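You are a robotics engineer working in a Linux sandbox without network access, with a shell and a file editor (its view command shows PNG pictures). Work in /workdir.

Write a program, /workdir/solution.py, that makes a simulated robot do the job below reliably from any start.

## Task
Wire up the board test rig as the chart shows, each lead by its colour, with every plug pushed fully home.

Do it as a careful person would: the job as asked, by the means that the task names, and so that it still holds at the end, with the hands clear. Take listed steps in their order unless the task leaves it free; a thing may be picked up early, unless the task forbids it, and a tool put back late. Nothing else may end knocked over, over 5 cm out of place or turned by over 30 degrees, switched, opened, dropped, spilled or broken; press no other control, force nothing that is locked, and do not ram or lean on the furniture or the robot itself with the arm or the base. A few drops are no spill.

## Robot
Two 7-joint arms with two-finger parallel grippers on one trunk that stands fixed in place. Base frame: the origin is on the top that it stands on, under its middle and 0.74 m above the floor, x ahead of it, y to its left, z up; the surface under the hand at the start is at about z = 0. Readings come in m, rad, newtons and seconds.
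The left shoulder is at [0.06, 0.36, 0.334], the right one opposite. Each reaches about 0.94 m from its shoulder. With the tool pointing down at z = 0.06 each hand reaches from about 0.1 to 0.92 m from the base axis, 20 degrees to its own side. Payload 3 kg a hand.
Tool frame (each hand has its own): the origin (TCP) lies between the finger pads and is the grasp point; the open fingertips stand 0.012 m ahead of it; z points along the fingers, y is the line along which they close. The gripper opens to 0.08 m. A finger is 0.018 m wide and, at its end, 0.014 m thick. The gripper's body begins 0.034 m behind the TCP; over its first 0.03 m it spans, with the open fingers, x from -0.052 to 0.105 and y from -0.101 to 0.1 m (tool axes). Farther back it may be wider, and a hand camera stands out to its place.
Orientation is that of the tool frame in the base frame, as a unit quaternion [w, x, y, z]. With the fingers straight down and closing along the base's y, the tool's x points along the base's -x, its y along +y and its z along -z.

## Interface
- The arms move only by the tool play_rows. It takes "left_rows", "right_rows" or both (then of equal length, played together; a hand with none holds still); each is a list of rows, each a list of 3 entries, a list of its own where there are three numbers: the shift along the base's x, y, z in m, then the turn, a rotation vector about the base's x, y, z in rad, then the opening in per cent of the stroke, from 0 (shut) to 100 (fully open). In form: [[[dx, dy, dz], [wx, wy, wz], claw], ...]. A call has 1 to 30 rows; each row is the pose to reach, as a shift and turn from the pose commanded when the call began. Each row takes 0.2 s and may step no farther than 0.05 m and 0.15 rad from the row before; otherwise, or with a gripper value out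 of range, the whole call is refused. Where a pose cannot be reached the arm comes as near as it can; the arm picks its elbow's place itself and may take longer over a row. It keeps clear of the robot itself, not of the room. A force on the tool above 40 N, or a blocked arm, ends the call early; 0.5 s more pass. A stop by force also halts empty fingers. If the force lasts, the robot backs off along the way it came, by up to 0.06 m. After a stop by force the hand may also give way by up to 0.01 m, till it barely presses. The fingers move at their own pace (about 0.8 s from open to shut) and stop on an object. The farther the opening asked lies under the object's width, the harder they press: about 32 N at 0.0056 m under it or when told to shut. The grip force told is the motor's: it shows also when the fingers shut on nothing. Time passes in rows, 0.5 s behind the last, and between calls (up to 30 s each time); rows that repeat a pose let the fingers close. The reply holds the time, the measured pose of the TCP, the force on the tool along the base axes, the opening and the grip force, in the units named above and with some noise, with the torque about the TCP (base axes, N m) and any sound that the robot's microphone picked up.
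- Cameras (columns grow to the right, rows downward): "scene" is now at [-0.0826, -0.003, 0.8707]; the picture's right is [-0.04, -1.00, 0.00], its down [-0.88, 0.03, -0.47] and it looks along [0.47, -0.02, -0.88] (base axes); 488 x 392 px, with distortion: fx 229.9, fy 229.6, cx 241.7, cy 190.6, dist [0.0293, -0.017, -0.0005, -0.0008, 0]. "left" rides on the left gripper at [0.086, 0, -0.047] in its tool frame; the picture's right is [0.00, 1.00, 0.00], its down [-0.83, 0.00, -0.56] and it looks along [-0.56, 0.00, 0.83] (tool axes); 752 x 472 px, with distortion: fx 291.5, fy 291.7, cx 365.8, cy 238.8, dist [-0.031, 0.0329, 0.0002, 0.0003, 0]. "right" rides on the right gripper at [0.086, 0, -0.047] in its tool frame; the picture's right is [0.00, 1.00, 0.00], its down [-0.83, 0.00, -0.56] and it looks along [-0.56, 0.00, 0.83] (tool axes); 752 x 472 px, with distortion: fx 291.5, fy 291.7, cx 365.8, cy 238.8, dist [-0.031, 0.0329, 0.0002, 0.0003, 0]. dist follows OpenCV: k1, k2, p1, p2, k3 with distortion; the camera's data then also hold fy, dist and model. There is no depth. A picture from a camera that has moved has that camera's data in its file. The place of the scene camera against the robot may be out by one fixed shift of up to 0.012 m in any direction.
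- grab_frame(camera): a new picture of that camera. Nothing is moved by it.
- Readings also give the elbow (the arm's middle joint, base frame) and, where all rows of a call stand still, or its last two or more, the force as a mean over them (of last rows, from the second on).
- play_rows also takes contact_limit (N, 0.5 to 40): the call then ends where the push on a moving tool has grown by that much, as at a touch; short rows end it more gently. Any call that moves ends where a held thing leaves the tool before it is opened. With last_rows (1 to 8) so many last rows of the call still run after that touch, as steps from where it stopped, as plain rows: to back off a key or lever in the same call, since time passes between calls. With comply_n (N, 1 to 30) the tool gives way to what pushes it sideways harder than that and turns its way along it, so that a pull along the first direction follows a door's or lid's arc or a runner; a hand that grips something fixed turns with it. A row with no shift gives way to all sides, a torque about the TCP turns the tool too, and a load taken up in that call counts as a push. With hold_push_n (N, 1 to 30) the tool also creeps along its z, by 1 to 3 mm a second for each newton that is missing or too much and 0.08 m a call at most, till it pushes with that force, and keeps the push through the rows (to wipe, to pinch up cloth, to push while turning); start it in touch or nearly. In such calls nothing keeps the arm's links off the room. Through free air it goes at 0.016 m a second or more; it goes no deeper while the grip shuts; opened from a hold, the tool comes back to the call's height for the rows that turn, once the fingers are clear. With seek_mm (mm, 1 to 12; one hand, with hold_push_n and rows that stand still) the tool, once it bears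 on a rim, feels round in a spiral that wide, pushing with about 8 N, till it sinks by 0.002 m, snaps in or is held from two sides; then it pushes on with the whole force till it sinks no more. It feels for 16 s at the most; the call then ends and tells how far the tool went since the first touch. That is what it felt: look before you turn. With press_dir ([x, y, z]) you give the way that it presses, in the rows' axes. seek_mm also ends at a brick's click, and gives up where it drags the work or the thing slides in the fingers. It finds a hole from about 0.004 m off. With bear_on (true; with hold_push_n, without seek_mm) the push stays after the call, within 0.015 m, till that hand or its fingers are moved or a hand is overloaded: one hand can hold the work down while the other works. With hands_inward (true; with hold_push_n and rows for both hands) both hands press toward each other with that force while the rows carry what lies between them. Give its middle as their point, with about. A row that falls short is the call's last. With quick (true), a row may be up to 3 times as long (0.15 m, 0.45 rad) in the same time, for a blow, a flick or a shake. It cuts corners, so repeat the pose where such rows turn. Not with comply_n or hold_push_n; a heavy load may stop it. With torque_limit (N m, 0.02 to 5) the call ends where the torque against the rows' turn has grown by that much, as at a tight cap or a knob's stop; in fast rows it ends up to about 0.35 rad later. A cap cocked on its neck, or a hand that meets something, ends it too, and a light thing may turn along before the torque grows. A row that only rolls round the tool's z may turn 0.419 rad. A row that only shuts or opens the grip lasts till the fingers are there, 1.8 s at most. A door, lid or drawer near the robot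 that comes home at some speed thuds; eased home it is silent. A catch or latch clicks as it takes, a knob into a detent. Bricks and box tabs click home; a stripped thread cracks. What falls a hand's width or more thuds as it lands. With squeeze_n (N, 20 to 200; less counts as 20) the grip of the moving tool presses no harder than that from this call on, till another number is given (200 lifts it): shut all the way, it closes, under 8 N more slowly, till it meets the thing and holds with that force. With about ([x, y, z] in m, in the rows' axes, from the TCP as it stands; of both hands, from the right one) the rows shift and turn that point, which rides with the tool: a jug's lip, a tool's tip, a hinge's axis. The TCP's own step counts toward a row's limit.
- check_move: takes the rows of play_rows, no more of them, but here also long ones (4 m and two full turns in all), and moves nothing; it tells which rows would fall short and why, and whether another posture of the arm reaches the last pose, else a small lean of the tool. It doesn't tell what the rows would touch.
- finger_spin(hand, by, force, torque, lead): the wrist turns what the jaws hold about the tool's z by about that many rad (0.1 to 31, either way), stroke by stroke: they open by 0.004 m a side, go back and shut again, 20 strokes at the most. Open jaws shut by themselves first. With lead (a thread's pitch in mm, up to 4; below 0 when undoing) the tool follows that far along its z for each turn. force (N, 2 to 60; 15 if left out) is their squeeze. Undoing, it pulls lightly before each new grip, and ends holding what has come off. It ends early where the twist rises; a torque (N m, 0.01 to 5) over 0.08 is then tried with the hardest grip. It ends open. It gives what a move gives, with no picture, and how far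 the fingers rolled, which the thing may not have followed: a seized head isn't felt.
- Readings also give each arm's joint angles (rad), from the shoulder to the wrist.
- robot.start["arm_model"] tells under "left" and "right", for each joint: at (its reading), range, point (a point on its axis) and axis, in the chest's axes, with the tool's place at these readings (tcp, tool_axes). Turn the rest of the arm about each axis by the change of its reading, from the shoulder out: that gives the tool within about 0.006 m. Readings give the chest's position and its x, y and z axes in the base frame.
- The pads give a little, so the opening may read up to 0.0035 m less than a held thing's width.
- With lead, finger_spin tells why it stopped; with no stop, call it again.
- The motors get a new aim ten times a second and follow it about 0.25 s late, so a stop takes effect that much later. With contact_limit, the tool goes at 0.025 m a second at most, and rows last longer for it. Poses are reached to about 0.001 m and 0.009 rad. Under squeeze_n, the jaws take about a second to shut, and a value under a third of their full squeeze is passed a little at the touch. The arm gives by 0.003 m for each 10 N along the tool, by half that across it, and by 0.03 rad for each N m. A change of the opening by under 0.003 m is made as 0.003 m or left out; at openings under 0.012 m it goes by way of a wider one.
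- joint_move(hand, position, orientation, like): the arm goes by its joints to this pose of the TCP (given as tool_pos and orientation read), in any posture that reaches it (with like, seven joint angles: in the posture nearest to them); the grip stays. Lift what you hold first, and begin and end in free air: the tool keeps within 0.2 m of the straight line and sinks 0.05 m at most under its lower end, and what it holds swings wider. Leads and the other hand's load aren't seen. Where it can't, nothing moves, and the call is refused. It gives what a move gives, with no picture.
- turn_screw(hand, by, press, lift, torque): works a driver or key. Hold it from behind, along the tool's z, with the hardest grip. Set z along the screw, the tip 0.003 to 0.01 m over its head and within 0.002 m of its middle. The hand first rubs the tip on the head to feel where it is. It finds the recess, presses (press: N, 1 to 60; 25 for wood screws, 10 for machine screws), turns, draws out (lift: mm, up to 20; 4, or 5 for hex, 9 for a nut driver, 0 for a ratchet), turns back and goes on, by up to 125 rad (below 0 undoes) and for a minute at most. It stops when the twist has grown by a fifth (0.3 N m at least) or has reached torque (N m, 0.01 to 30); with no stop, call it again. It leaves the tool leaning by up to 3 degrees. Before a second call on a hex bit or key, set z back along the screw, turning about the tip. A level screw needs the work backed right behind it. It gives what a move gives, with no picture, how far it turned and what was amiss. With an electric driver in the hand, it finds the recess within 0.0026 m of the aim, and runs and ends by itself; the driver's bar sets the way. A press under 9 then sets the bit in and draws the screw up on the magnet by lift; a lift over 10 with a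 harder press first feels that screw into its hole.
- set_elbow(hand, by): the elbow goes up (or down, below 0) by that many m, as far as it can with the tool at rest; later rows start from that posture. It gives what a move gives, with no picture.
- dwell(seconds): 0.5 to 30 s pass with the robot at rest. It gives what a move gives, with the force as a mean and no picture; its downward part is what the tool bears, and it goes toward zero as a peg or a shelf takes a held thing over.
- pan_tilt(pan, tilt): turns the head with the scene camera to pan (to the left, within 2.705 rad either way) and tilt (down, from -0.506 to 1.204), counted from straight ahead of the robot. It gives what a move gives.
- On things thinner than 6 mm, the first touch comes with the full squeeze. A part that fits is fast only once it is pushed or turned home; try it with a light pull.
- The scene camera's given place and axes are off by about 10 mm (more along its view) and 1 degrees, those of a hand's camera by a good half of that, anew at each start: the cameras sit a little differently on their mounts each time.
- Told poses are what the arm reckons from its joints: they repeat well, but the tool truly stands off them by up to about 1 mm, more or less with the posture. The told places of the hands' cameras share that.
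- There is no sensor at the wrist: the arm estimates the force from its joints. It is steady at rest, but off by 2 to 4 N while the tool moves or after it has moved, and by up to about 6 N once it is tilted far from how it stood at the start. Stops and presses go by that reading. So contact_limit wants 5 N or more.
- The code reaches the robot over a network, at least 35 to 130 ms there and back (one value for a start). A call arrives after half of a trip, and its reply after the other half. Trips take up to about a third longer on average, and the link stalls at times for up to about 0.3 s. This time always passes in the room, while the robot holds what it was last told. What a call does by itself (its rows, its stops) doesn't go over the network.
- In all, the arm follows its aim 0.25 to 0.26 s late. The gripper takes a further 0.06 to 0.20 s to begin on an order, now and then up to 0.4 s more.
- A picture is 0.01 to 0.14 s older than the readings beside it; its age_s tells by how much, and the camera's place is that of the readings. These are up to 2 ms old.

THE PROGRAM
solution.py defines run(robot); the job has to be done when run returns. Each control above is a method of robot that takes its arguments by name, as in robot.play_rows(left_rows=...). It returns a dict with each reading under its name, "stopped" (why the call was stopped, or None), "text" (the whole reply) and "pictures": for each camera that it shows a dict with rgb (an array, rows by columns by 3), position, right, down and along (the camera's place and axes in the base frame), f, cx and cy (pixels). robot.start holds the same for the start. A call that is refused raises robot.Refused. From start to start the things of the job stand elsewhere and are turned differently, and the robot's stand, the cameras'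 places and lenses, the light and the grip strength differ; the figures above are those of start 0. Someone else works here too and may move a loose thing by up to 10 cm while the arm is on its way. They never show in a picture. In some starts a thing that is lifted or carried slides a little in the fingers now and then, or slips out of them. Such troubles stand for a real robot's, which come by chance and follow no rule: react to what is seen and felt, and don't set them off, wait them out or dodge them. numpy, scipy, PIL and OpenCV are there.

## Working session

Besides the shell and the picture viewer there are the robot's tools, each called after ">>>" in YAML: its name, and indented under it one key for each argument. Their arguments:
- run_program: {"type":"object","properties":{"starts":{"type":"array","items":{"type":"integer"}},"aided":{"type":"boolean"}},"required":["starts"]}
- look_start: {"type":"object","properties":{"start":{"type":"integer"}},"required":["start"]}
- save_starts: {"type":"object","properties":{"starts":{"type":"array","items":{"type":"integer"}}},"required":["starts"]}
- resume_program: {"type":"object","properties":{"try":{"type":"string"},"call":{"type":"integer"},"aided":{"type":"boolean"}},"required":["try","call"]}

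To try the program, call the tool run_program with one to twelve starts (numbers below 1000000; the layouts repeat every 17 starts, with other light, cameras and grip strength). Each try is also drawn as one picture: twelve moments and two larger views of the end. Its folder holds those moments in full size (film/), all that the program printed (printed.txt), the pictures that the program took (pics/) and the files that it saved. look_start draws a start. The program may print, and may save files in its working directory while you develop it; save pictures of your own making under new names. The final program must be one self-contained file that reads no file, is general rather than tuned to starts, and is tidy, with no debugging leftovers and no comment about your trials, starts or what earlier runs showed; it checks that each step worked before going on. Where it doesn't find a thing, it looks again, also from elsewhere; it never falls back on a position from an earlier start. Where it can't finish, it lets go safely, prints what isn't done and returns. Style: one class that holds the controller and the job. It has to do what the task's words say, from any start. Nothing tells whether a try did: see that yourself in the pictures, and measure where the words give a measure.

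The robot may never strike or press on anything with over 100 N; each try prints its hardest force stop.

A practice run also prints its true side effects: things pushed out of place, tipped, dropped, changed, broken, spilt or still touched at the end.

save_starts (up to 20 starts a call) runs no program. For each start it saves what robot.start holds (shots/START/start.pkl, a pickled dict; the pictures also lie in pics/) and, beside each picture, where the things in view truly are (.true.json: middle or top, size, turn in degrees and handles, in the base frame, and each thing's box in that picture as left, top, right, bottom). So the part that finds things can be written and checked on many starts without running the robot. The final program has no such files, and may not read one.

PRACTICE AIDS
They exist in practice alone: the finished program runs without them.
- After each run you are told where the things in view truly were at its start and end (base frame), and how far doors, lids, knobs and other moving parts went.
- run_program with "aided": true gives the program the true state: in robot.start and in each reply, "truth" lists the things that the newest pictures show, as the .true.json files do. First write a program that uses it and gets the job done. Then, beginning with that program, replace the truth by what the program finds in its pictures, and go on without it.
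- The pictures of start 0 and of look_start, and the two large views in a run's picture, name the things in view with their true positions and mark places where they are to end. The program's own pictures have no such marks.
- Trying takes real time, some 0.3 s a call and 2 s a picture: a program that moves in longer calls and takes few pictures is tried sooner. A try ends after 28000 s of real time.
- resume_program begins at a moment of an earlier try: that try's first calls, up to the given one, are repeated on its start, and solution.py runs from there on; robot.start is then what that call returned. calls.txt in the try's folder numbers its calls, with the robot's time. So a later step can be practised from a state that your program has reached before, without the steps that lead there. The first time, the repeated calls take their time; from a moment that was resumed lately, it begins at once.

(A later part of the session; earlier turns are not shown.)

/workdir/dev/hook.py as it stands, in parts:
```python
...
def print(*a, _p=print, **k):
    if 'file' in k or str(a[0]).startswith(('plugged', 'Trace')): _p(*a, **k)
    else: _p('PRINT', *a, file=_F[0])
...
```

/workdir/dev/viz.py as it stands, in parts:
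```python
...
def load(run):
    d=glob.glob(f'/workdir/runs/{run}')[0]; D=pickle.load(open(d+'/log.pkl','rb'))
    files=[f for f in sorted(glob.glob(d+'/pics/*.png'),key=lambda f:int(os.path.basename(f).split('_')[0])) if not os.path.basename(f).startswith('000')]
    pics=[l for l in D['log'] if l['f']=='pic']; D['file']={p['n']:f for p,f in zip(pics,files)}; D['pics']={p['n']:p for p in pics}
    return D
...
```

```bash
cd /workdir && sed -n 225,770p src/h_job.py
```

```text
    def free_sockets(self, colour):
        return [name for name in self.wiring[colour] if name not in self.plugged]

    def middle(self, colour):
        """The place along the rig midway between a lead's sockets."""
        return np.mean([SOCKETS[name] for name in self.wiring[colour]])

    def note_links(self):
        """Notes the leads that cross, but go to such different parts of the rig that they must not be hooked."""
        self.linked |= {pair for pair in crossings(self.loose) if np.ptp([*map(self.middle, pair)]) > 0.15}

    def look_down(self, point, height=0.15, nearest=-0.09):
        """Maps the bench from above a point and notes the loose plugs that show."""
        if point[1] * inward(self.arm) > 0.2 and len(self.rigs) == 2:
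            self.use("left" if point[1] > 0 else "right")
        x, y, _ = within(self.rig, point)
        self.rise()
        self.travel((place(self.rig, [min(x, nearest) + 0.065, y, height]), self.rig[1] @ fingers_down(0, -0.35)))
        bench = bench_map(self.look(), self.rig, self.plugged)
        counts = {colour: len(self.free_sockets(colour)) for colour in self.wiring}
        bench.leads = map_leads(bench, self.rig, self.plugged)
        bench.plugs = {colour: find_plugs(bench, self.rig, colour)[:count] if count else []
                       for colour, count in counts.items()}
        for colour, found in bench.plugs.items():
            for plug in found:
                survey_plug(plug, bench)
            unseen = [old for old in self.loose[colour] if (height > 0.2 or not on_map(bench, old.middle))
                      and all(np.linalg.norm(old.middle - plug.middle) > 0.03 for plug in found)]
            self.loose[colour] = (found + unseen)[:counts[colour]]
        return bench

    def survey(self):
        for y in sorted((-0.19, 0.19), key=lambda y: abs(y - self.pose()[0][1])):
            self.look_down(np.array([self.rig[0][0] - 0.19, y, 0]), 0.24)
        self.note_links()

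    def locate(self, colour, rank=lambda plug: 0):
        """A bench map from above a lead's loose plugs, or above the first in rank if they lie apart.

        The bench is searched if they are not where they were last seen.
        """
        search = [(-0.17, y, 0.24) for y in (0.25, -0.25)] + [(-0.1, y, 0.15) for y in np.arange(-0.3, 0.41, 0.14)]
        search += [(-0.26, y, 0.24) for y in (0.35, 0.12, -0.12, -0.35)]
        asides = itertools.cycle((0.0, 0.0, 0.045, -0.045, 0.09, -0.09))
        for looks in range(24):
            if self.loose[colour]:
                self.loose[colour].sort(key=rank)
                points = [plug.middle for plug in self.loose[colour]]
                point = np.mean(points, 0) if np.ptp(points, axis=0).max() < 0.09 else points[0]
                del self.loose[colour][0]
                bench = self.look_down(point + [0, next(asides), 0])
                if any(np.linalg.norm(plug.middle - point) < 0.06 or looks > 2 for plug in bench.plugs[colour]):
                    return bench
            elif search:
                x, y, height = search.pop(0)
                self.look_down(place(self.rig, [x, y, 0]), height)
        raise LookupError("no loose plug was found")

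    # ------------------------------------------------------------ handling a plug

    def check_hold(self, shape):
        if not 2 * shape.half_width - 0.0028 < self.gap < shape.widest:
            raise RuntimeError("the plug is not between the fingers")

    def take(self, step):
        """Shuts the fingers on a plug, or lightly on its cable. A plug for a socket is taken higher and flattened."""
        plug, grasp = step.plug, step.grasp
        self.missed.append(grasp)
        height = max(grasp.height, plug.shape.half_height - 0.0018) if step.name else grasp.height
        tool = shifted(self.approach(plug, grasp, step.bench), [0, 0, height - grasp.height])
        self.move(tool, step=0.002, hold=2, contact_limit=7)
        short = self.pose()[0] - tool[0]
        if np.linalg.norm(short) > 0.0055 or height + short[2] > plug.shape.half_height + 0.0005:
            raise RuntimeError("something lies under the hand")
        self.set_fingers(0.0, FULL_GRIP if grasp.on_body and not step.name else LIGHT_GRIP)
        if step.name and self.gap > THICKEST_CABLE:
            self.flatten(height + short[2] + 0.002)
        if grasp.on_body:
            self.check_hold(plug.shape)
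        elif not EMPTY_GAP < self.gap < (THICKEST_CABLE if grasp.behind else plug.shape.widest):
            raise RuntimeError("the cable is not between the fingers")
        self.missed.pop()

    def approach(self, plug, grasp, bench):
        """Brings the open fingers right over a grasp; gives its pose after a second look from close by.

        Among hanging cables the fingers come down shut and push them aside, so that none gets between them.
        """
        tool, sweeping = grasp.tool, grasp.hanging > 4
        self.travel((np.r_[tool[0][:2], CLEAR_HEIGHT], tool[1]), onward=[tool, *grasp.onward])
        self.opening[self.hand] = 0.0 if sweeping else grasp.opening
        self.move(shifted(tool, [0, 0, 0.046]), hold=1)
        if grasp.behind < 0.015:
            pose, fits = fit_plug(self.look(), grey_near(bench, plug.middle), plug.colour, plug.pose,
                                  [0.002, 0.003, 0.001, 0.05, 0.03, 0.06], 10.0)
            if fits.sum() > 20 and fits.mean() > 0.4:
                tool = grasp_pose(pose, grasp)
            elif grasp.hanging + grasp.lying == 0 and misses_near(tool, self.missed) < 2:
                raise RuntimeError("the plug is no longer where it was seen")
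        above = shifted(tool, [0, 0, 0.0145 - grasp.height])
        if sweeping:
            start = shifted(above, sweep_start(self.rig, self.plugged, plug, tool))
            self.move(shifted(start, [0, 0, 0.032]), hold=1)
            self.move(start, step=0.005, contact_limit=8)
            self.move(above, step=0.005, contact_limit=8)
            self.set_fingers(grasp.opening)
        else:
            self.move(shifted(above, [0, 0, 0.006]))
        return tool

    def flatten(self, press):
        """Presses a lightly held plug onto the bench, since its cable may have tipped it, and then grips it hard."""
        top = self.pose()[0][2]
        self.play([0, 0, -press], step=0.002, hold=2)
        self.set_fingers(0.0)
        self.play([0, 0, press - top + self.pose()[0][2]], hold=1)

    def draw_back(self, grasp):
        """Brings the held plug far enough from the rig to pass up by its knobs and the plugs that are in."""
        x, y, _ = within(self.rig, self.pose()[0])
        crowded = any(abs(SOCKETS[name] - y) < 0.05 + grasp.behind for name in self.plugged)
        room = x + min((0.08 if crowded else 0.055) + grasp.behind, 0.14)
        if room > 0.002:
            self.play(-room * self.rig[1][:, 0] + [0, 0, 0.002], step=0.005, contact_limit=25)

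    def lift(self, plug, grasp):
        """Draws a plug out from under the cables that cross it or that its pin could scoop up, and lifts it."""
        tip, way = plug.shape.pin + 0.008, 0.0
        for points, rear in ((plug.hanging, -0.02 - 2 * grasp.behind), (plug.lying, -0.002)):
            x, y, _ = within(plug.pose, points).T
            crossing = x[(np.abs(y) < 0.009) & (x > rear) & (x < tip)]
            if len(crossing) > 10:
                way = max(way, min(tip + 0.004 - np.median(crossing), 0.045))
        if way:
            self.play(-way * grasp.ahead + [0, 0, 0.003], step=0.005, contact_limit=8)
        self.draw_back(grasp)
        self.rise(CARRY_HEIGHT)

    def lay_out(self, step):
        """Lifts a whole lead till it hangs free of all others, and lands its far plug on a clear spot."""
        colour = step.plug.colour
        self.travel(*step.lifting, onward=step.landing[:1], tolerance=0.025)
        self.linked = {pair for pair in self.linked if colour not in pair}
        self.travel(*step.landing, onward=[(step.far_spot + [0.02, 0, CARRY_HEIGHT], fingers_down(0, step.grasp.tilt))])
        self.loose[colour], step.spots = [laid_plug(step.far_spot)], step.near_spots

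    def lay_down(self, step):
        """Lays the held plug on a clear place, trailing it so that it lies straight."""
        plug, grasp = step.plug, step.grasp
        _, pose = laying_pose(self.arm, step.spots, grasp)
        trail = np.array([0 if grasp.on_body else min(grasp.behind, 0.04), 0, 0])
        self.travel((np.r_[(pose[0] + trail)[:2], CARRY_HEIGHT], pose[1]), onward=[pose])
        self.move(shifted(pose, trail + [0, 0, 0.04]))
        self.move(pose, step=0.005, contact_limit=7)
        self.loose[plug.colour] = [laid_plug(pose[0] * [1, 1, 0] + [grasp.behind, 0, 0]), *self.other_plugs(plug)]
        self.release()

    def other_plugs(self, plug):
        return [other for other in self.loose[plug.colour] if other is not plug]

    def release(self):
        """Opens the fingers and takes them up.

        A cable may cling to one of them. So they shut once more, and rise till a plugged lead would be taut.
        """
        self.held, cable = None, self.gap < THICKEST_CABLE
        self.set_fingers(max(self.gap + 0.009, 0.015))
        if cable:
            self.rise(CARRY_HEIGHT)
            self.set_fingers(0.0, LIGHT_GRIP)
            self.set_fingers(0.015)
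        self.withdraw()
        if cable and self.plugged:
            self.ease()
            self.rise(TAUT_HEIGHT)

    def let_go(self):
        """After a step that failed: lays down whatever is held and takes the hand up out of the way."""
        if self.held and self.gap > EMPTY_GAP:
            try:
                self.draw_back(self.held.grasp)
                self.rise(CARRY_HEIGHT)
                self.lay_down(self.held)
            except RuntimeError as trouble:
                print(f"The plug is put down on the spot: {trouble}")
        if self.opening[self.hand] == 0 and self.gap > EMPTY_GAP:
            self.play([0, 0, min(0.018 - self.pose()[0][2], 0)], step=0.005, contact_limit=8)
            self.release()
        self.held = None
        if np.linalg.norm(self.force) > 12 and self.pose()[0][2] > 0.07:
            self.shed_cable(0.006, 2)
        self.withdraw()

    def carry_out(self, step):
        """Takes a plug, and plugs it in if the step names a socket; else lays it down in a better place."""
        plug, grasp = step.plug, step.grasp
        self.take(step)
        self.held, hold = step, hold_on(self.pose(), plug, grasp, creep(plug, grasp))
        self.lift(plug, grasp)
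        if step.lifting:
            self.lay_out(step)
        if not step.name:
            return self.lay_down(step)
        self.check_hold(plug.shape)
        socket = self.aim(plug, step.name, hold)
        self.doubtful.add(step.name)
        rest = self.enter(plug.shape, socket, hold)
        self.level(plug.shape, socket, hold, rest)
        self.push_home(plug.shape, socket, hold, rest)
        self.leave_socket(plug, step.name)

    def leave_socket(self, plug, name):
        self.plugged[name], self.held = plug.colour, None
        self.doubtful.discard(name)
        self.loose[plug.colour] = self.other_plugs(plug)
        self.set_fingers(2 * plug.shape.half_width + 0.009)
        self.play(self.rig[1] @ [-0.012, 0, 0.03], step=0.012)
        self.withdraw()

    def aim(self, plug, name, hold):
        """Carries the plug to its socket and looks past it; gives the socket's pose as the camera sees it."""
        socket = socket_point(self.rig, name), self.rig[1]
        side = np.sign(within(socket, self.pose()[0])[1]) or 1.0

        def tool_at(back, aside, up):
            return compose(socket, compose((np.array([-plug.shape.pin - back, aside, up]), np.eye(3)), invert(hold)))

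        self.travel((tool_at(0.03, 0.018 * side, 0.045)[0], self.rig[1] @ fingers_down(0, 0.25)),
                    onward=[tool_at(0.012, 0, 0.028), tool_at(-plug.shape.pin, 0, 0)])
        for aside in (0.018, -0.018, 0.0):
            self.move(tool_at(0.012, aside * side, 0.028), hold=1)
            self.check_hold(plug.shape)
            offset = socket_offset(self.look(), self.rig, name, self.plugged)
            if offset is not None:
                return shifted(socket, offset)
        return socket

    def tip(self, shape, socket, hold):
        """Where the tip of the held plug's pin is in a socket's frame."""
        return within(socket, place(compose(self.pose(), hold), [shape.pin, 0, 0]))

    def enter(self, shape, socket, hold):
        """Feeds the pin into the socket gently; feels for the hole, also higher and lower, if it meets the rim."""
        axis, self.heard["snap"] = socket[1][:, 0], 0
        start = compose(shifted(socket, -(shape.pin + 0.005) * axis), invert(hold))
        self.move(shifted(start, [0, 0, 0.024] - 0.004 * axis))
        for up in (0.0, 0.004, -0.004):
            if self.move(shifted(start, [0, 0, up] - 0.002 * axis), step=0.005, contact_limit=12):
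                raise RuntimeError("the plug bumps into something before the socket")
            self.move(shifted(start, [0, 0, up]), hold=2)
            self.check_hold(shape)
            rest, enough = self.force, shape.entered + 0.001 * bool(up)
            self.play((enough + 0.008) * axis, step=0.0012, hold=2, contact_limit=12)
            if self.tip(shape, socket, hold)[0] > enough:
                return rest
            self.play(-0.003 * axis, hold=1)
            self.play(hold=3, hold_push_n=12, seek_mm=4, press_dir=axis.tolist())
            if "sank" in str(self.state["stopped"]):
                enough = 0.002 + 0.0015 * bool(up)
            if self.heard["snap"] or self.tip(shape, socket, hold)[0] > enough:
                return rest
            self.play(-0.011 * axis, step=0.004, hold=1)
        raise RuntimeError("the pin does not enter the socket")

    def level(self, shape, socket, hold, rest):
        """A pin that found its hole only with the hand held higher points downward: the hand leans to level it."""
        higher = self.tip(shape, socket, hold)[2]
        if higher < 0.0017 or self.heard["snap"]:
            return
        self.play((self.force - rest) * GIVE / 2, step=0.004, hold=1, contact_limit=40)
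        position, rotation = self.pose()
        for angle in np.arange(min(higher / (shape.pin + 0.003), 0.22), 0.05, -0.04):
            lean = turn(-angle * socket[1][:, 1])
            goal = socket[0] + lean @ (position - socket[0]), lean @ rotation
            if place(goal, HAND_POINTS)[:, 2].min() > 0.008:
                self.move(goal, step=0.002, hold=1, contact_limit=15)
                return

    def push_home(self, shape, socket, hold, rest):
        """Pushes till the plug snaps home, giving way to side forces. One that jams is worked up and down."""
        axis, level = socket[1][:, 0], self.pose()[0][2]
        for lift in (0, 12, -12, 20, -20):
            for _ in range(7):
                load, depth = self.force - rest, self.tip(shape, socket, hold)[0]
                push = -load @ axis
                if self.heard["snap"]:
                    return
                self.check_hold(shape)
                if push > 32 or depth > shape.pin + 0.004 or (level - self.pose()[0][2]) * np.sign(lift) > 0.006:
                    break
                ahead = np.clip(shape.pin - depth + 0.001, 0.0015, (36 - push) * GIVE)
                self.play(ahead * axis + (load + push * axis - [0, 0, lift]) * GIVE, step=0.0012, hold=2,
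                          contact_limit=40)
            self.play((self.force - rest) * GIVE, step=0.004, hold=2, contact_limit=40)
            if depth > shape.pin + 0.004:
                break
        if not self.heard["snap"]:
            raise RuntimeError("the plug does not snap home")

    # ------------------------------------------------------------ choosing the next step

    def spots(self, plug, bench, wanted):
        """The places where a plug may be laid near the rig's y = wanted."""
        ends = [SOCKETS[name] for name in self.wiring[plug.colour] if name in self.plugged]
        ends += [rig_y(self.rig, other) for other in self.other_plugs(plug)]
        return clear_spots(self.rig, bench, plug.colour, wanted, ends[0] if ends else wanted + 0.1)

    def plan_step(self, hand, plug, bench, spots, name=None, extra=0.0):
        """A hand's step that takes a plug for a socket, or else to lay it on one of some spots, with its cost."""
        scene = self.arms[hand], self.rigs[hand], self.plugged, self.missed, plug
        cost, grasp = plugging_grasp(*scene, name) if name else fetching_grasp(*scene)
        if grasp and not name:
            cost += laying_pose(self.arms[hand], spots, grasp)[0]
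        return SimpleNamespace(cost=cost + extra - 2 * plug.clarity + (hand != self.hand), hand=hand, plug=plug,
                               grasp=grasp, name=name, bench=bench, spots=spots, lifting=None)

    def perform(self, steps):
        """Carries out the cheapest of some steps and tells whether it worked."""
        step = min(steps, key=lambda step: step.cost)
        if step.cost == np.inf:
            raise LookupError("a plug lies where no hand can take it")
        self.use(step.hand)
        return self.attempt(self.carry_out, step)

    def plug_one(self, colour):
        """Puts in one plug of a lead. If no grasp is fit for that, a plug is only laid in a better way."""
        for name in self.doubtful.intersection(self.wiring[colour]):
            return self.reseat(colour, name)
        bench = self.locate(colour)
        plugs = bench.plugs[colour]
        spots = {id(plug): self.spots(plug, bench, rig_y(self.rig, plug)) for plug in plugs}
        steps = [self.plan_step(hand, plug, bench, spots[id(plug)], name, extra)
                 for hand in HANDS for extra, plug, name in pair_up(self.rig, plugs, self.free_sockets(colour))]
        if all(step.cost == np.inf for step in steps):
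            steps = [self.plan_step(hand, plug, bench, spots[id(plug)]) for hand in HANDS for plug in plugs]
        self.perform(steps)

    def shift_lead(self, colour, slot):
        """Moves a lead to a slot nearby, plug by plug, the leading one first."""
        way = np.sign(slot - np.mean([rig_y(self.rig, plug) for plug in self.loose[colour]]))
        overview = self.look_down(place(self.rig, [-0.16, slot - 0.05 * way, 0]), 0.24)
        for side in (way, -way):
            def rank(plug):
                return -side * plug.middle[1]

            bench = self.locate(colour, rank)
            plug = min(bench.plugs[colour], key=rank)
            spots = self.spots(plug, overview, slot + side * LEAD_WIDTH / 2)
            in_place = np.linalg.norm((plug.middle - spots[0][1])[:2]) < 0.02
            if not (in_place or self.perform([self.plan_step(hand, plug, bench, spots) for hand in HANDS])):
                return

    def lift_lead(self, colour, slot):
        """Lifts a lead out from among the others and lays it in a slot, the held plug on the hand's inward side.

        A lead is lifted only by a plug's body. If the fingers have no room there, that plug is first laid better.
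        """
        overview = self.look_down(place(self.rig, [-0.16, slot, 0]), 0.24)
        bench, steps = self.locate(colour), []
        for hand, plug in itertools.product(HANDS, bench.plugs[colour]):
            spots = self.landing_spots(hand, overview, colour, slot)
            step = self.plan_step(hand, plug, bench, spots)
            step.spots = self.spots(plug, bench, rig_y(self.rig, plug))
            liftable = step.grasp and step.grasp.on_body
            step.cost += self.plan_lifting(step, plug.cable[:20][-1][0], overview, spots) if liftable else 8
            steps.append(step)
        self.perform(steps)

    def landing_spots(self, hand, overview, colour, slot):
        """The places for the far plug of a lead that a hand lands in a slot."""
        aside = inward(self.arms[hand]) * LEAD_WIDTH / 2
        return clear_spots(self.rigs[hand], overview, colour, slot - aside, slot + 4 * aside, (0.0, 2 * aside))

    def plan_lifting(self, step, bend, overview, spots):
        """Adds to a step the way to lift its lead over its bend and to land it on one of some spots; gives the cost."""
        arm, rig = self.arms[step.hand], self.rigs[step.hand]
        lifting, step.lifting = lifting_path(arm, bend, step.grasp)
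        step.grasp.onward = [shifted(step.grasp.tool, [0, 0, 0.08]), step.lifting[0]]
        landing, step.far_spot, step.landing = landing_path(arm, rig, spots, step.grasp)
        far_y = within(rig, step.far_spot)[1]
        step.near_spots = clear_spots(rig, overview, step.plug.colour, far_y + inward(arm) * LEAD_WIDTH, far_y)
        return lifting + landing

    # ------------------------------------------------------------ checking the sockets

    def plug_in(self, colour, name):
        """Looks at a socket from above; gives the plug of this colour that sticks in it, or None."""
        for aside in (0.0, 0.03, -0.03):
            bench = self.look_down(place(self.rig, [0, SOCKETS[name] + aside, 0]), 0.15, nearest=-0.03)
            plug = plug_at_socket(bench, (socket_point(self.rig, name), self.rig[1]), colour)
            if plug and (plug.out < OUT_LIMIT or aside):
                return plug
        return None

    def take_seated(self, plug, name):
        """Shuts the fingers on a plug that sticks in a socket, and gives the socket's pose."""
        socket = socket_point(self.rig, name), self.rig[1]
        grasp = socket_grasp(self.rig, plug, socket)
        self.travel((np.r_[grasp.tool[0][:2], CLEAR_HEIGHT], grasp.tool[1]), onward=[grasp.tool])
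        self.opening[self.hand] = grasp.opening
        self.move(shifted(grasp.tool, [0, 0, 0.03]), hold=2)
        if self.move(grasp.tool, step=0.003, contact_limit=7):
            raise RuntimeError("something lies under the hand")
        self.set_fingers(0.0)
        self.check_hold(plug.shape)
        self.held = SimpleNamespace(hand=self.hand, plug=plug, grasp=grasp,
                                    spots=self.spots(plug, plug.bench, SOCKETS[name]))
        return socket

    def reseat(self, colour, name):
        """Sees to a socket in which a plug may stick only in part: that plug is pushed home or else drawn out."""
        plug = self.plug_in(colour, name)
        if plug is None:
            return self.doubtful.discard(name)
        socket, self.heard["snap"] = self.take_seated(plug, name), 0
        try:
            self.push_home(plug.shape, socket, compose(invert(self.pose()), plug.pose), self.force)
        except RuntimeError:
            self.pull_out(plug, name)
            raise
        self.leave_socket(plug, name)

    def pull_out(self, plug, name):
        """Draws a held plug out of its socket, in short steps so that the fingers cannot slide onto its cable."""
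        start, pops = self.pose()[0], self.heard["pop"]
        self.plugged.pop(name, None)
        self.doubtful.add(name)
        for _ in range(9):
            self.play(-0.004 * self.rig[1][:, 0], step=0.0012, hold=1, contact_limit=40)
            self.check_hold(plug.shape)
            if np.linalg.norm(self.pose()[0] - start) > plug.shape.pin:
                self.heard["pop"] = pops
                return self.doubtful.discard(name)
        raise RuntimeError("the plug does not come out")

    def start_over(self, colour):
        """Retrieves a plug that cannot be had: the lead is unplugged, lifted by that end and laid out anew."""
        name = next(name for name in self.wiring[colour] if name in self.plugged)
        slot = np.clip(self.middle(colour) + self.rig[0][1], -0.2, 0.2) - self.rig[0][1]
        overview = self.look_down(place(self.rig, [-0.16, slot, 0]), 0.24)
        plug = self.plug_in(colour, name)
        if plug is None:
            del self.plugged[name]
            return
        socket, step = self.take_seated(plug, name), self.held
        self.plan_lifting(step, place(socket, [-0.17, 0, 0]), overview,
                          self.landing_spots(self.hand, overview, colour, slot))
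        self.pull_out(plug, name)
        self.draw_back(step.grasp)
        self.rise(CARRY_HEIGHT)
        self.lay_out(step)
        self.lay_down(step)

    def inspect(self):
        """Looks at every plug that was put in, and strikes off those that are missing or stand out.

        For each pop that was heard, the plug that stands out farthest counts among these.
        """
        out = {}
        for name in sorted(self.plugged, key=lambda name: inward(self.arm) * SOCKETS[name]):
            plug = self.plug_in(self.plugged[name], name)
            out[name] = plug.out if plug else np.inf
        faulty = [name for rank, name in enumerate(sorted(out, key=out.get, reverse=True))
                  if out[name] > OUT_LIMIT or rank < self.heard["pop"]]
        self.plugged = {name: colour for name, colour in self.plugged.items() if name not in faulty}
        self.doubtful.update(faulty)
        self.heard["pop"] = 0
        if faulty:
            raise RuntimeError(f"the plug was not home in {', '.join(faulty)}")

    # ------------------------------------------------------------ the job

    def attempt(self, action, *arguments):
        """Does something and tells whether it worked; if not, says why and frees the hand."""
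        try:
            action(*arguments)
            return True
        except (RuntimeError, self.robot.Refused) as trouble:
            print(f"Trouble: {trouble}")
        for _ in range(2):
            with contextlib.suppress(RuntimeError, self.robot.Refused):
                self.let_go()
                break
        return False

    def connect(self, colour):
        attempts, self.missed = 0, []
        while self.free_sockets(colour):
            if attempts == 10:
                raise LookupError("its plug cannot be brought home")
            count = len(self.plugged)
            self.attempt(self.plug_one, colour)
            attempts = 0 if len(self.plugged) > count else attempts + 1

    def choose_action(self, colours):
        """A lead to go on with, and what to do with it. One that is half in or out of sight comes first."""
        for colour in colours:
            if len(self.free_sockets(colour)) == 1 or self.doubtful.intersection(self.wiring[colour]):
                return colour, self.connect
        if len(colours) > 1:
            self.attempt(self.survey)
        for colour in colours:
            if not self.loose[colour]:
                return colour, self.locate
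        colour, slot, lifted = next_action(self.rig, self.wiring, {colour: self.loose[colour] for colour in colours},
                                           self.linked, [colour for colour in colours if self.moves[colour] < 3])
        if slot is None:
            return colour, self.connect
        self.moves[colour], self.missed = self.moves[colour] + 1, []
        return colour, functools.partial(self.lift_lead if lifted else self.shift_lead, slot=slot)

    def wire_up(self):
        """Sorts and connects the leads, till all have had their turn or a plug is heard to pop out."""
        waiting, restarted = set(), set()
        for _ in range(30):
            colours = [colour for colour in self.wiring if self.free_sockets(colour) and colour not in waiting]
            if not colours or self.heard["pop"]:
                return
            colour, action = self.choose_action(colours)
            try:
                self.attempt(action, colour)
            except LookupError as trouble:
                print(f"Trouble with the {colour} lead: {trouble}")
                self.doubtful.update(self.free_sockets(colour))
                if len(self.free_sockets(colour)) == 1 and colour not in restarted:
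                    restarted.add(colour)
                    self.attempt(self.start_over, colour)
                else:
                    waiting.add(colour)

    def run(self):
        if any(self.attempt(self.find_rig) for _ in range(3)):
            for _ in range(5):
                self.wire_up()
                if self.attempt(self.inspect) and not any(map(self.free_sockets, self.wiring)):
                    break
        self.attempt(self.park)
        if not self.wiring:
            print("Not done: no lead is connected, as the chart could not be read.")
        for colour in self.wiring:
            for name in self.free_sockets(colour):
                print(f"Not done: the {colour} lead is not in the socket {name}.")


def run(robot):
    RigWirer(robot).run()
```

```bash
cd /workdir && cat dev/hook.py; cat dev/res2.py | head -40; ls runs | tail -30; ls runs/044_start188
```

```text
# ================= practice only
import pickle as _pk, functools as _ft, traceback as _tb
np.set_printoptions(precision=1, suppress=True, linewidth=250)
_LOG = []; _F = [None]; _ST = SimpleNamespace(n=0, pic=None, truth=None, clock=0)
def _say(*a): print(*a, file=_F[0], flush=True)
def _pose(p): return '%s e%s' % (np.asarray(p[0]) * 1000, Rotation.from_matrix(p[1]).as_euler('xyz', degrees=True))
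def _fmt(v):
    if isinstance(v, tuple) and len(v) == 2 and getattr(v[1], 'shape', 0) == (3, 3): return _pose(v)
    if isinstance(v, np.ndarray): return str(v * 1000) if v.size <= 7 else 'arr'
    if isinstance(v, SimpleNamespace):
        if hasattr(v, 'clarity'): return '<%s %s yaw %.0f c%.2f%s>' % (v.colour, v.middle * 1000, np.degrees(yaw_of(v.pose[1])), v.clarity, ' out %.1f' % (v.out * 1000) if hasattr(v, 'out') else '')
        if hasattr(v, 'tilt'): return '<at %s yaw %.1f tilt %.2f b%d l%d h%d>' % (v.point[:2] * 1000, v.yaw, v.tilt, *[getattr(v, k, 0) for k in ('bodies', 'lying', 'hanging')])
        if hasattr(v, 'lifting'): return '%s %s %s >%s %s land %s cost %.1f' % ('PLUG' if getattr(v, 'name', 0) else 'FETCH', v.hand[0], _fmt(v.plug), getattr(v, 'name', 0) or '%.0f' % (getattr(v, 'near_spots', v.spots)[0][1][1] * 1000), _fmt(v.grasp), _fmt(getattr(v, 'far_spot', None)), getattr(v, 'cost', 0))
        if hasattr(v, 'plugs'): return ' '.join(_fmt(p) for c in v.plugs for p in v.plugs[c])
        return '_'
    if isinstance(v, (list, tuple)): return '(' + ', '.join(_fmt(x) for x in v) + ')'
    if isinstance(v, set): return str([tuple(x) for x in v])
    if isinstance(v, dict): return '{}'
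    if isinstance(v, float): return '%.3f' % v
    return str(v)[:60]
def _slim(v):
    if isinstance(v, SimpleNamespace):
        if hasattr(v, 'grid'): return ('bench', _slim(v.view))
        if hasattr(v, 'lifting'): return SimpleNamespace(**{k: _slim(x) for k, x in vars(v).items() if 'spots' not in k})
        if hasattr(v, 'lens') or hasattr(v, 'clarity'): return SimpleNamespace(**{k: x for k, x in vars(v).items() if k not in ('rgb', 'bench', 'bodies', 'lying', 'hanging')})
        return v
    if isinstance(v, np.ndarray): return v if v.size < 400 else None
    if isinstance(v, list) and len(v) > 100: return None
    if isinstance(v, (list, tuple)): return type(v)(_slim(x) for x in v)
    if isinstance(v, dict): return {k: _slim(x) for k, x in v.items()}
    return v if isinstance(v, (str, int, float, type(None), np.number)) else None
class _Proxy:
    def __init__(s, r): s.r = r; s.start = r.start; s.Refused = r.Refused
    def __getattr__(s, name):
        def call(**kw):
            _ST.n += 1
            try: l = getattr(s.r, name)(**kw)
            except s.r.Refused as e: _say('   #%d REFUSED' % _ST.n, name, e, np.array(kw.get('position', 0)) * 1000, np.array(kw.get('like', 0))); raise
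            if name == 'grab_frame':
                _ST.pic = (_ST.n + 4, kw['camera']); _ST.truth = l.get('truth')
                _LOG.append(dict(f='pic', n=_ST.n, cam=kw['camera'], truth=_ST.truth, pic={k: v for k, v in l['pictures'][kw['camera']].items() if k != 'rgb'}))
                _say('   #%d PIC' % _ST.n); return l
            h = kw.get('hand') or ('left' if 'left_rows' in kw else 'right'); _ST.clock = l['clock']
            cmd = np.array(kw[h + '_rows'][-1][0]) * 1000 if name == 'play_rows' else ''
            _say('   #%d %s %s t%.0f' % (_ST.n, name[:5], h[0], l['clock']), cmd, '->', np.array(l[h + '_tool_pos']) * 1000, 'F', np.array(l.get(h + '_mean force', l[h + '_force'])), 'g%.1f' % (l[h + '_finger_gap'] * 1000),
                 'q', np.array(l[h + '_joint angles']) if name != 'play_rows' or kw.get('contact_limit') == 10 else '', l.get('heard') or '', 'STOP ' + l['stopped'][:130] if l['stopped'] else '', l['text'][:300] if 'seek_mm' in kw else '')
            _LOG.append(dict(f='call', n=_ST.n, name=name, hand=h, state={k: v for k, v in l.items() if k not in ('pictures', 'text', 'truth')}))
            return l
        return call
def _wrap(f, method, before, cond=lambda a, k: True):
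    @_ft.wraps(f)
    def g(*a, **k):
        b = a[1:] if method else a
        if before: _say('>', f.__name__, _fmt([x for x in b if not hasattr(x, 'grid') and not callable(x)]))
        try: r = f(*a, **k)
        except Exception as e:
            if before: _say('!!', f.__name__, repr(e))
            raise
        if not cond(a, k): return r
        if f.__name__ == 'look': r.pic = _ST.pic; return r
        if f.__name__ == 'fit_plug': _say('=', 'fit', _pose(a[3]), '->', _pose(r[0]), '%d/%d' % (r[1].sum(), len(r[1])))
        elif r is not None or not before: _say('=', f.__name__, _fmt(r))
        _LOG.append(dict(f=f.__name__, n=_ST.n, args=_slim(b), kw=k, ret=_slim(r), pic=_ST.pic))
        if f.__name__ in ('approach', 'aim') and _ST.truth:
            col = b[0].colour if f.__name__ != 'look_down' else 'none'
            _say('  truth', [(np.array(t['centre']) * 1000, t['yaw'] + 90, t['tilt']) for t in _ST.truth if t['name'] == col + ' test plug'])
        return r
    return g
for _n in ('flatten', 'approach', 'carry_out', 'lay_out', 'aim', 'enter', 'push_home', 'level', 'let_go', 'lay_down', 'shed_cable', 'reseat', 'inspect', 'measure_rig', 'locate', 'check_plugs', 'read_chart', 'pull_out', 'start_over'):
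    if hasattr(RigWirer, _n): setattr(RigWirer, _n, _wrap(getattr(RigWirer, _n), True, True))
for _n in ('look_down', 'look'): setattr(RigWirer, _n, _wrap(getattr(RigWirer, _n), True, False))
for _n in ('adjust', 'socket_offset', 'next_action', 'crossings', 'sweep_start', 'laying_pose', 'plug_at_socket', 'hold_on'):
    if _n != 'hold_on': globals()[_n] = _wrap(globals()[_n], False, False)
fit_plug = _wrap(fit_plug, False, False, lambda a, k: a[5] not in (4.0, 5.0))
def print(*a, _p=print, **k):
    if 'file' in k or str(a[0]).startswith(('plugged', 'Trace')): _p(*a, **k)
    else: _p('PRINT', *a, file=_F[0])
def run(robot):
    _F[0] = open('notes.txt', 'w'); w = RigWirer(_Proxy(robot))
    try: w.run()
    except Exception: _say(_tb.format_exc()); print('Trace', _tb.format_exc()[-400:])
    print('plugged', len(w.plugged), 't', _ST.clock, 'calls', _ST.n)
    _pk.dump(dict(log=_LOG, rigs=w.rigs, nominal=w.nominal, error=w.mount_error, plugged=w.plugged), open('log.pkl', 'wb'))
# usage: res2.py RUN:call:body ...  -> /tmp/ex.py for several resumes, told apart by the clock
import sys; sys.path.insert(0,'/workdir/dev')
from viz import *
import re
out='\n_CASES = {}\n'
for k,arg in enumerate(sys.argv[1:]):
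    run,call,body=arg.split(':',2); call=int(call); D=load(run)
    st=[l for l in D['log'] if l['f']=='call' and l['n']<=call][-1]; call=st['n']
    plugged={}
    T=open(glob.glob('/workdir/runs/'+run)[0]+'/notes.txt').read(); T=T[:T.index('   #%d '%call)]
    for blk in T.split('> carry_out')[1:]:
        m=re.match(r' \(PLUG \w <(\w+) .*?> >(.*?) <at',blk)
        if m and 'snap' in blk.replace('not snap',''): plugged[m.group(2)]=m.group(1)
    L=lambda d:'{'+', '.join('%r: tuple(map(np.array, %r))'%(k,[np.asarray(x).tolist() for x in v]) for k,v in d.items())+'}'
    out+=f'''
def _exp(self):
    self.wiring = CHART; self.hand = {st['hand']!r}; self.plugged = {plugged!r}
    self.rigs = {L(D['rigs'])}
    self.nominal = {L(D['nominal'])}
    self.mount_error = {{k: np.array(v) for k, v in { {k:v.tolist() for k,v in D['error'].items()}!r}.items()}}
    {body}
_CASES[{st['state']['clock']}] = _exp
'''
    print(run,'resume call',call-T.count('REFUSED'),'clock',st['state']['clock'],st['hand'],len(plugged))
out+='''RigWirer.run = lambda self: _CASES[min(_CASES, key=lambda t: abs(t - self.state['clock']))](self)
_i = RigWirer.__init__
def _init(self, robot):
    robot.start = dict(robot.start, pictures={h: dict(right=[1, 0, 0], down=[0, 1, 0], along=[0, 0, 1], position=[0, 0, 0]) for h in HANDS}); _i(self, robot)
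RigWirer.__init__ = _init
'''
open('/tmp/ex.py','w').write(out)
041_start159
041_start160
041_start162
041_start179
042_start162
043_start6
044_start181
044_start184
044_start185
044_start186
044_start188
044_start191
044_start193
044_start194
044_start196
044_start210
044_start213
044_start230
045_start187
045_start189
045_start190
045_start192
045_start195
045_start197
045_start199
045_start200
045_start201
045_start208
045_start227
045_start247
calls.txt
film
film.png
log.pkl
notes.txt
pics
printed.txt
solution.py
```

```bash
cd /workdir && cp solution.py dev/final_045.py && cmp solution.py runs/045_start227/solution.py && md5sum solution.py; f=$(ls shots/0/pics/*scene*.true.json 2>/dev/null | head -1); echo $f; python3 - <<E
import json
d=json.load(open("$f"))
L=d if isinstance(d,list) else d.get('things',d)
for t in L: print(json.dumps(t)[:330])
E
tail -3 runs/045_start227/calls.txt; tail -2 runs/045_start247/calls.txt; tail -2 runs/045_start208/calls.txt; sed -n '/^def plug_at_socket/,/^def /p' src/f_plug.py
```

```text
f70b654c409fa6269f56d2f5c25adbe5  solution.py
shots/0/pics/000_scene.true.json
{"name": "black rig lead", "centre": [0.313, 0.361, 0.003], "corners": [[0.407, 0.343, 0.006], [0.249, 0.406, 0.002], [0.237, 0.378, 0.002], [0.39, 0.304, 0.006]], "top_z": 0.006, "box": [129, 190, 160, 229]}
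{"name": "black test plug", "centre": [0.429, 0.333, 0.006], "size": [0.012, 0.012, 0.052], "yaw": -114.0, "tilt": 90, "foot_top_z": [0.0, 0.012], "box": [151, 180, 159, 190]}
{"name": "black test plug", "centre": [0.412, 0.295, 0.006], "size": [0.012, 0.012, 0.052], "yaw": -114.0, "tilt": 90, "foot_top_z": [0.0, 0.012], "box": [159, 183, 167, 193]}
{"name": "red rig lead", "centre": [0.297, 0.137, 0.003], "corners": [[0.389, 0.167, 0.006], [0.367, 0.203, 0.006], [0.218, 0.108, 0.002], [0.235, 0.083, 0.002]], "top_z": 0.006, "box": [184, 192, 213, 230]}
{"name": "red test plug", "centre": [0.388, 0.215, 0.006], "size": [0.012, 0.012, 0.052], "yaw": -59.0, "tilt": 90, "foot_top_z": [0.0, 0.012], "box": [179, 188, 185, 197]}
{"name": "red test plug", "centre": [0.409, 0.179, 0.006], "size": [0.012, 0.012, 0.052], "yaw": -59.0, "tilt": 90, "foot_top_z": [0.0, 0.012], "box": [188, 183, 194, 192]}
{"name": "green rig lead", "centre": [0.249, -0.031, 0.003], "corners": [[0.337, 0.004, 0.006], [0.315, 0.04, 0.006], [0.178, -0.061, 0.006], [0.194, -0.087, 0.003]], "top_z": 0.006, "box": [223, 202, 256, 239]}
{"name": "green test plug", "centre": [0.336, 0.053, 0.006], "size": [0.012, 0.012, 0.052], "yaw": -58.0, "tilt": 90, "foot_top_z": [0.0, 0.012], "box": [216, 197, 224, 207]}
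{"name": "green test plug", "centre": [0.356, 0.018, 0.006], "size": [0.012, 0.012, 0.052], "yaw": -55.0, "tilt": 90, "foot_top_z": [0.0, 0.012], "box": [225, 193, 232, 202]}
{"name": "yellow rig lead", "centre": [0.249, -0.067, 0.003], "corners": [[0.339, -0.072, 0.006], [0.346, -0.039, 0.006], [0.17, -0.053, 0.002], [0.171, -0.085, 0.002]], "top_z": 0.006, "box": [242, 199, 258, 242]}
{"name": "yellow test plug", "centre": [0.37, -0.033, 0.006], "size": [0.012, 0.012, 0.052], "yaw": -76.0, "tilt": 90, "foot_top_z": [0.0, 0.012], "box": [238, 189, 243, 200]}
{"name": "yellow test plug", "centre": [0.363, -0.068, 0.006], "size": [0.012, 0.012, 0.052], "yaw": -82.0, "tilt": 90, "foot_top_z": [0.0, 0.012], "box": [247, 191, 251, 201]}
{"name": "white rig lead", "centre": [0.317, -0.169, 0.002], "corners": [[0.413, -0.164, 0.005], [0.402, -0.124, 0.005], [0.239, -0.174, 0.002], [0.248, -0.204, 0.002]], "top_z": 0.005, "box": [261, 186, 284, 224]}
{"name": "white test plug", "centre": [0.423, -0.118, 0.005], "size": [0.016, 0.01, 0.047], "yaw": -75.0, "tilt": 90, "foot_top_z": [0.0, 0.01], "box": [256, 179, 262, 188]}
{"name": "white test plug", "centre": [0.434, -0.158, 0.005], "size": [0.016, 0.01, 0.047], "yaw": -75.0, "tilt": 90, "foot_top_z": [0.0, 0.01], "box": [265, 176, 270, 186]}
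{"name": "blue rig lead", "centre": [0.246, -0.308, 0.003], "corners": [[0.336, -0.274, 0.006], [0.313, -0.239, 0.006], [0.17, -0.34, 0.002], [0.183, -0.362, 0.002]], "top_z": 0.006, "box": [290, 200, 326, 238]}
650 1314.2 s grab_frame
651 1316.5 s joint_move
652 1318.2 s joint_move
642 1231.8 s joint_move
643 1233.4 s joint_move
679 1338.8 s joint_move
680 1340.7 s joint_move
def plug_at_socket(bench, socket, colour):
    """The plug of this colour that sticks in a socket, wholly or in part, in a view from above, or None."""
    shape, fitted = PLUGS[colour], []
    for back in (0.0, 0.006, 0.012):
        start = shifted(socket, -back * socket[1][:, 0])
        pose, fits = fit_plug(bench.view, grey_near(bench, start[0] - [0.03, 0, 0]), colour, start,
                              [0.003, 0.001, 0.0005, 0.02, 0.02, 0.05], 4.0)
        out = -within(socket, pose[0])[0]
        if fits.sum() > 0.4 * max(len(fits), 50) and -0.003 < out < shape.pin:
            fitted.append(SimpleNamespace(colour=colour, shape=shape, pose=pose, clarity=fits.mean(), out=out,
                                          bench=bench, middle=place(pose, [-BODY_LENGTH / 2, 0, 0])))
    return max(fitted, key=lambda plug: plug.clarity, default=None)


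def lead_masks(bench):
```

```bash
cd /workdir && for r in runs/044_* runs/040_*; do echo $(basename $r) $(awk '/^> inspect/{f=1} f' $r/notes.txt | grep -o "out -\?[0-9.]*" | awk '{print $2}' | tr '\n' ' '); done; grep -n "snap" runs/044_start188/notes.txt | head -5 | cut -c1-250
```

```text
044_start181 1.3 -0.5 -0.6 1.0 -1.4 0.5 -1.8 -1.1 -0.6 -1.6 -1.0 -1.0
044_start184 1.2 -0.6 -1.0 1.1 -1.5 -1.3 0.7 -1.8 -1.6 -2.4 -2.1 -0.7
044_start185 0.5 0.4 1.4 1.5 -0.9 0.6 -1.1 -1.0 -0.9 -0.5 -0.7 -0.9
044_start186 0.4 0.1 -1.5 0.3 -1.1 -0.5 0.9 -0.1 -0.6 -0.7 1.2 1.2
044_start188 -0.2 -0.7 -0.5 0.7 0.7 -0.5 0.8 -0.8 1.1 -0.3 -0.6 -1.0
044_start191 -0.4 0.7 -0.4 0.6 1.3 1.6 0.3 0.9 1.4 1.0 0.5 0.2
044_start193 0.1 -1.6 -1.0 0.6 -1.6 -0.8 -2.0 0.4 -0.3 -1.1 -0.4 -0.6
044_start194 -0.1 -0.9 -0.1 0.3 -1.1 0.5 -1.4 0.2 0.0 -0.5 0.9 -0.2
044_start196 0.6 -0.4 0.7 0.4 -1.2 -1.5 -0.4 -1.6 0.0 -0.3 -0.5 0.0
044_start210 -1.3 -2.2 -0.4 0.6 -2.0 0.6 0.4 -1.8 0.6 -0.7 -0.3 0.4
044_start213 0.0 0.8 -0.7 0.6 -1.4 -1.0 -1.7 -1.2 5.6 0.3 1.3 0.4 0.7
044_start230 0.5 -0.5 -1.0 0.8 -1.5 -0.6 -2.2 -2.0 1.0 -0.6 -1.0 -1.3
040_start119 0.1 -0.5 0.6 0.3 -0.9 1.1 -0.9 -0.9 0.4 -0.7 0.8 -0.3
040_start120 -0.4 -1.1 0.2 0.4 -1.1 -0.2 -1.4 1.1 0.5 -0.1 -0.2 -0.4
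040_start121 1.5 -0.4 -0.4 0.8 -1.3 0.2 -1.0 -1.1 -0.8 -1.4 -1.2 -0.7
040_start124 0.4 -1.0 0.0 0.1 -1.6 0.6 -1.8 -1.5 0.1 -1.6 1.2 -1.0
040_start125 -0.3 -1.2 0.2 -0.3 -1.6 0.2 -1.8 -1.0 0.3 -1.0 -0.5 -0.5
040_start126 -0.1 -0.1 0.6 0.6 0.7 0.2 -1.2 -1.3 0.3 -0.2 0.5 0.7
040_start127 -0.1 -0.7 -0.4 0.1 -1.4 -0.4 -1.3 0.6 0.2 -0.8 -0.1 0.5
040_start128 1.0 -0.8 -0.0 0.6 -1.0 1.0 -1.1 -0.9 0.6 -0.7 -0.3 -1.2
040_start133 0.4 -0.8 -0.0 -0.3 -1.8 -1.1 -2.1 -1.9 -0.4 -1.9 -2.1 0.1
040_start134 0.9 1.1 0.2 0.4 -1.2 -0.2 -0.5 -1.8 0.5 -1.4 0.9 1.2
040_start135 -1.2 -1.0 -1.3 -0.4 -1.3 -1.3 -1.1 0.4 0.2 -0.4 0.6 1.1
040_start145 -0.2 0.1 -0.2 -0.1 0.9 -0.0 -1.7 0.1 0.6 0.3 -0.9 -1.2
106:   #73 play_ r t139 [ 6.3 -0.4  0.6] -> [ 448.9 -257.    51.9] F [-11.9   0.7   1.1] g14.7 q  snap  
149:   #101 play_ r t186 [ 6.  -0.6  0.4] -> [448.2 -90.7  54.2] F [-9.5 -0.8  1.3] g14.5 q  snap  
291:   #197 play_ r t383 [ 4.6 -1.2  0.9] -> [451.5 183.1  52.4] F [-12.6  -2.4   1.3] g10.5 q  snap  
373:   #246 play_ l t498 [ 3.1 -2.3 -0.6] -> [451.2 311.6  54.3] F [-17.5  -1.9   1.1] g10.5 q  snap  
502:   #337 play_ l t680 [ 8.4 -0.1  0.4] -> [447.8 -54.3  52. ] F [-14.    1.7   3.8] g10.7 q  snap  
```

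```bash
cd /workdir && sed -n '/^def socket_grasp/,/^def fetching/p;/^def make_grasp/,/^def can_take/p;/^def grasp_pose/,/^def under/p' src/g_plan.py; sed -n '/^def socket_point/,/^$/p' src/*.py; cat src/b_geom.py; python3 - <<E
import json
d=json.load(open("shots/0/pics/000_scene.true.json"))
L=d if isinstance(d,list) else d.get('things',d)
for t in L[18:]: print(json.dumps(t)[:300])
E
```

```text
def grasp_pose(plug, grasp):
    """The tool's pose for a grasp on a lying plug or its cable."""
    point = place(plug, grasp.point)
    point[2] = grasp.height + 0.012 * np.cos(grasp.tilt) + 0.009 * np.sin(grasp.tilt)
    return point, fingers_down(yaw_of(plug[1]) + grasp.yaw, grasp.tilt)


def under_fingers(points, tool, opening, margin=0.0):
def make_grasp(plug, point, yaw, behind, skew, tilt):
    """A grasp at a point and yaw in the plug's frame, which lies that far along the lead behind the body's middle.

    On the body, the fingertips stay above lying cables.
    """
    on_body = abs(behind) < 0.015
    width = 0.007 if behind > 0.015 else 2 * plug.shape.half_width - 0.004 * (not on_body)
    grasp = SimpleNamespace(point=point, yaw=yaw + skew, tilt=tilt, on_body=on_body, behind=max(behind, 0),
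                            height=0.0012 if on_body else 0.0003, ahead=plug.pose[1][:, 0], onward=[],
                            opening=(width + 0.018 * abs(np.sin(skew))) / np.cos(skew) + 0.009)
    tool = grasp_pose(plug.pose, grasp)
    grasp.bodies = under_fingers(plug.bodies, tool, grasp.opening)
    grasp.lying = under_fingers(plug.lying, tool, grasp.opening, 0.001)
    grasp.hanging = under_fingers(plug.hanging, tool, grasp.opening, 0.003)
    if on_body and grasp.lying > 12:
        grasp.height = 0.0042
    grasp.tool = grasp_pose(plug.pose, grasp)
    return grasp


def can_take(arm, rig, plugged, grasp):
def socket_grasp(rig, plug, socket):
    """The most upright grasp on a plug in a socket that leaves the hand room to push it home."""
    grasp = SimpleNamespace(point=np.array([-GRIP_BACK, 0, 0]), yaw=0.0, on_body=True, behind=0.007,
                            height=SOCKET_HEIGHT - plug.shape.half_height + 0.0012,
                            opening=2 * plug.shape.half_width + 0.009)
    for grasp.tilt in np.arange(0.25, 0.56, 0.025):
        if clearance(grasp_pose(socket, grasp), grasp.opening, rig, []) > 0.002:
            break
    grasp.tool = grasp_pose((plug.pose[0], socket[1]), grasp)
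    return grasp


def fetching_grasp(arm, rig, plugged, missed, plug):
def socket_point(rig, name):
    return place(rig, [0, SOCKETS[name], SOCKET_HEIGHT])


# ---------------------------------------------------------------- geometry

def turn(vector):
    return Rotation.from_rotvec(vector).as_matrix()


def turn_between(start, end):
    return Rotation.from_matrix(end @ start.T).as_rotvec()


def heading(yaw, pitch=0.0):
    """A frame whose x axis points along yaw and rises by pitch."""
    return turn([0, 0, yaw]) @ turn([0, -pitch, 0])


def yaw_of(rotation):
    return np.arctan2(rotation[1, 0], rotation[0, 0])


def fingers_down(yaw=0.0, tilt=0.0):
    """The tool's rotation with the camera behind the fingers, which lean forward by tilt."""
    return heading(yaw, tilt) @ np.diag([-1.0, 1.0, -1.0])


def place(pose, points):
    return pose[0] + np.asarray(points, float) @ pose[1].T


def within(pose, points):
    return (np.asarray(points, float) - pose[0]) @ pose[1]


def compose(outer, inner):
    return place(outer, inner[0]), outer[1] @ inner[1]


def invert(pose):
    return -pose[0] @ pose[1], pose[1].T


def shifted(pose, shift):
    return pose[0] + shift, pose[1]


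def segment_distance(points, start, end):
    line = end - start
    share = np.clip((points - start) @ line / (line @ line + 1e-12), 0, 1)
    return np.linalg.norm(points - start - share[..., None] * line, axis=-1)


def box_points(xs, ys, zs, step):
    axes = [np.linspace(low, high, int((high - low) / step) + 2) for low, high in (xs, ys, zs)]
    return np.array(list(itertools.product(*axes)))


def socket_point(rig, name):
    return place(rig, [0, SOCKETS[name], SOCKET_HEIGHT])
```

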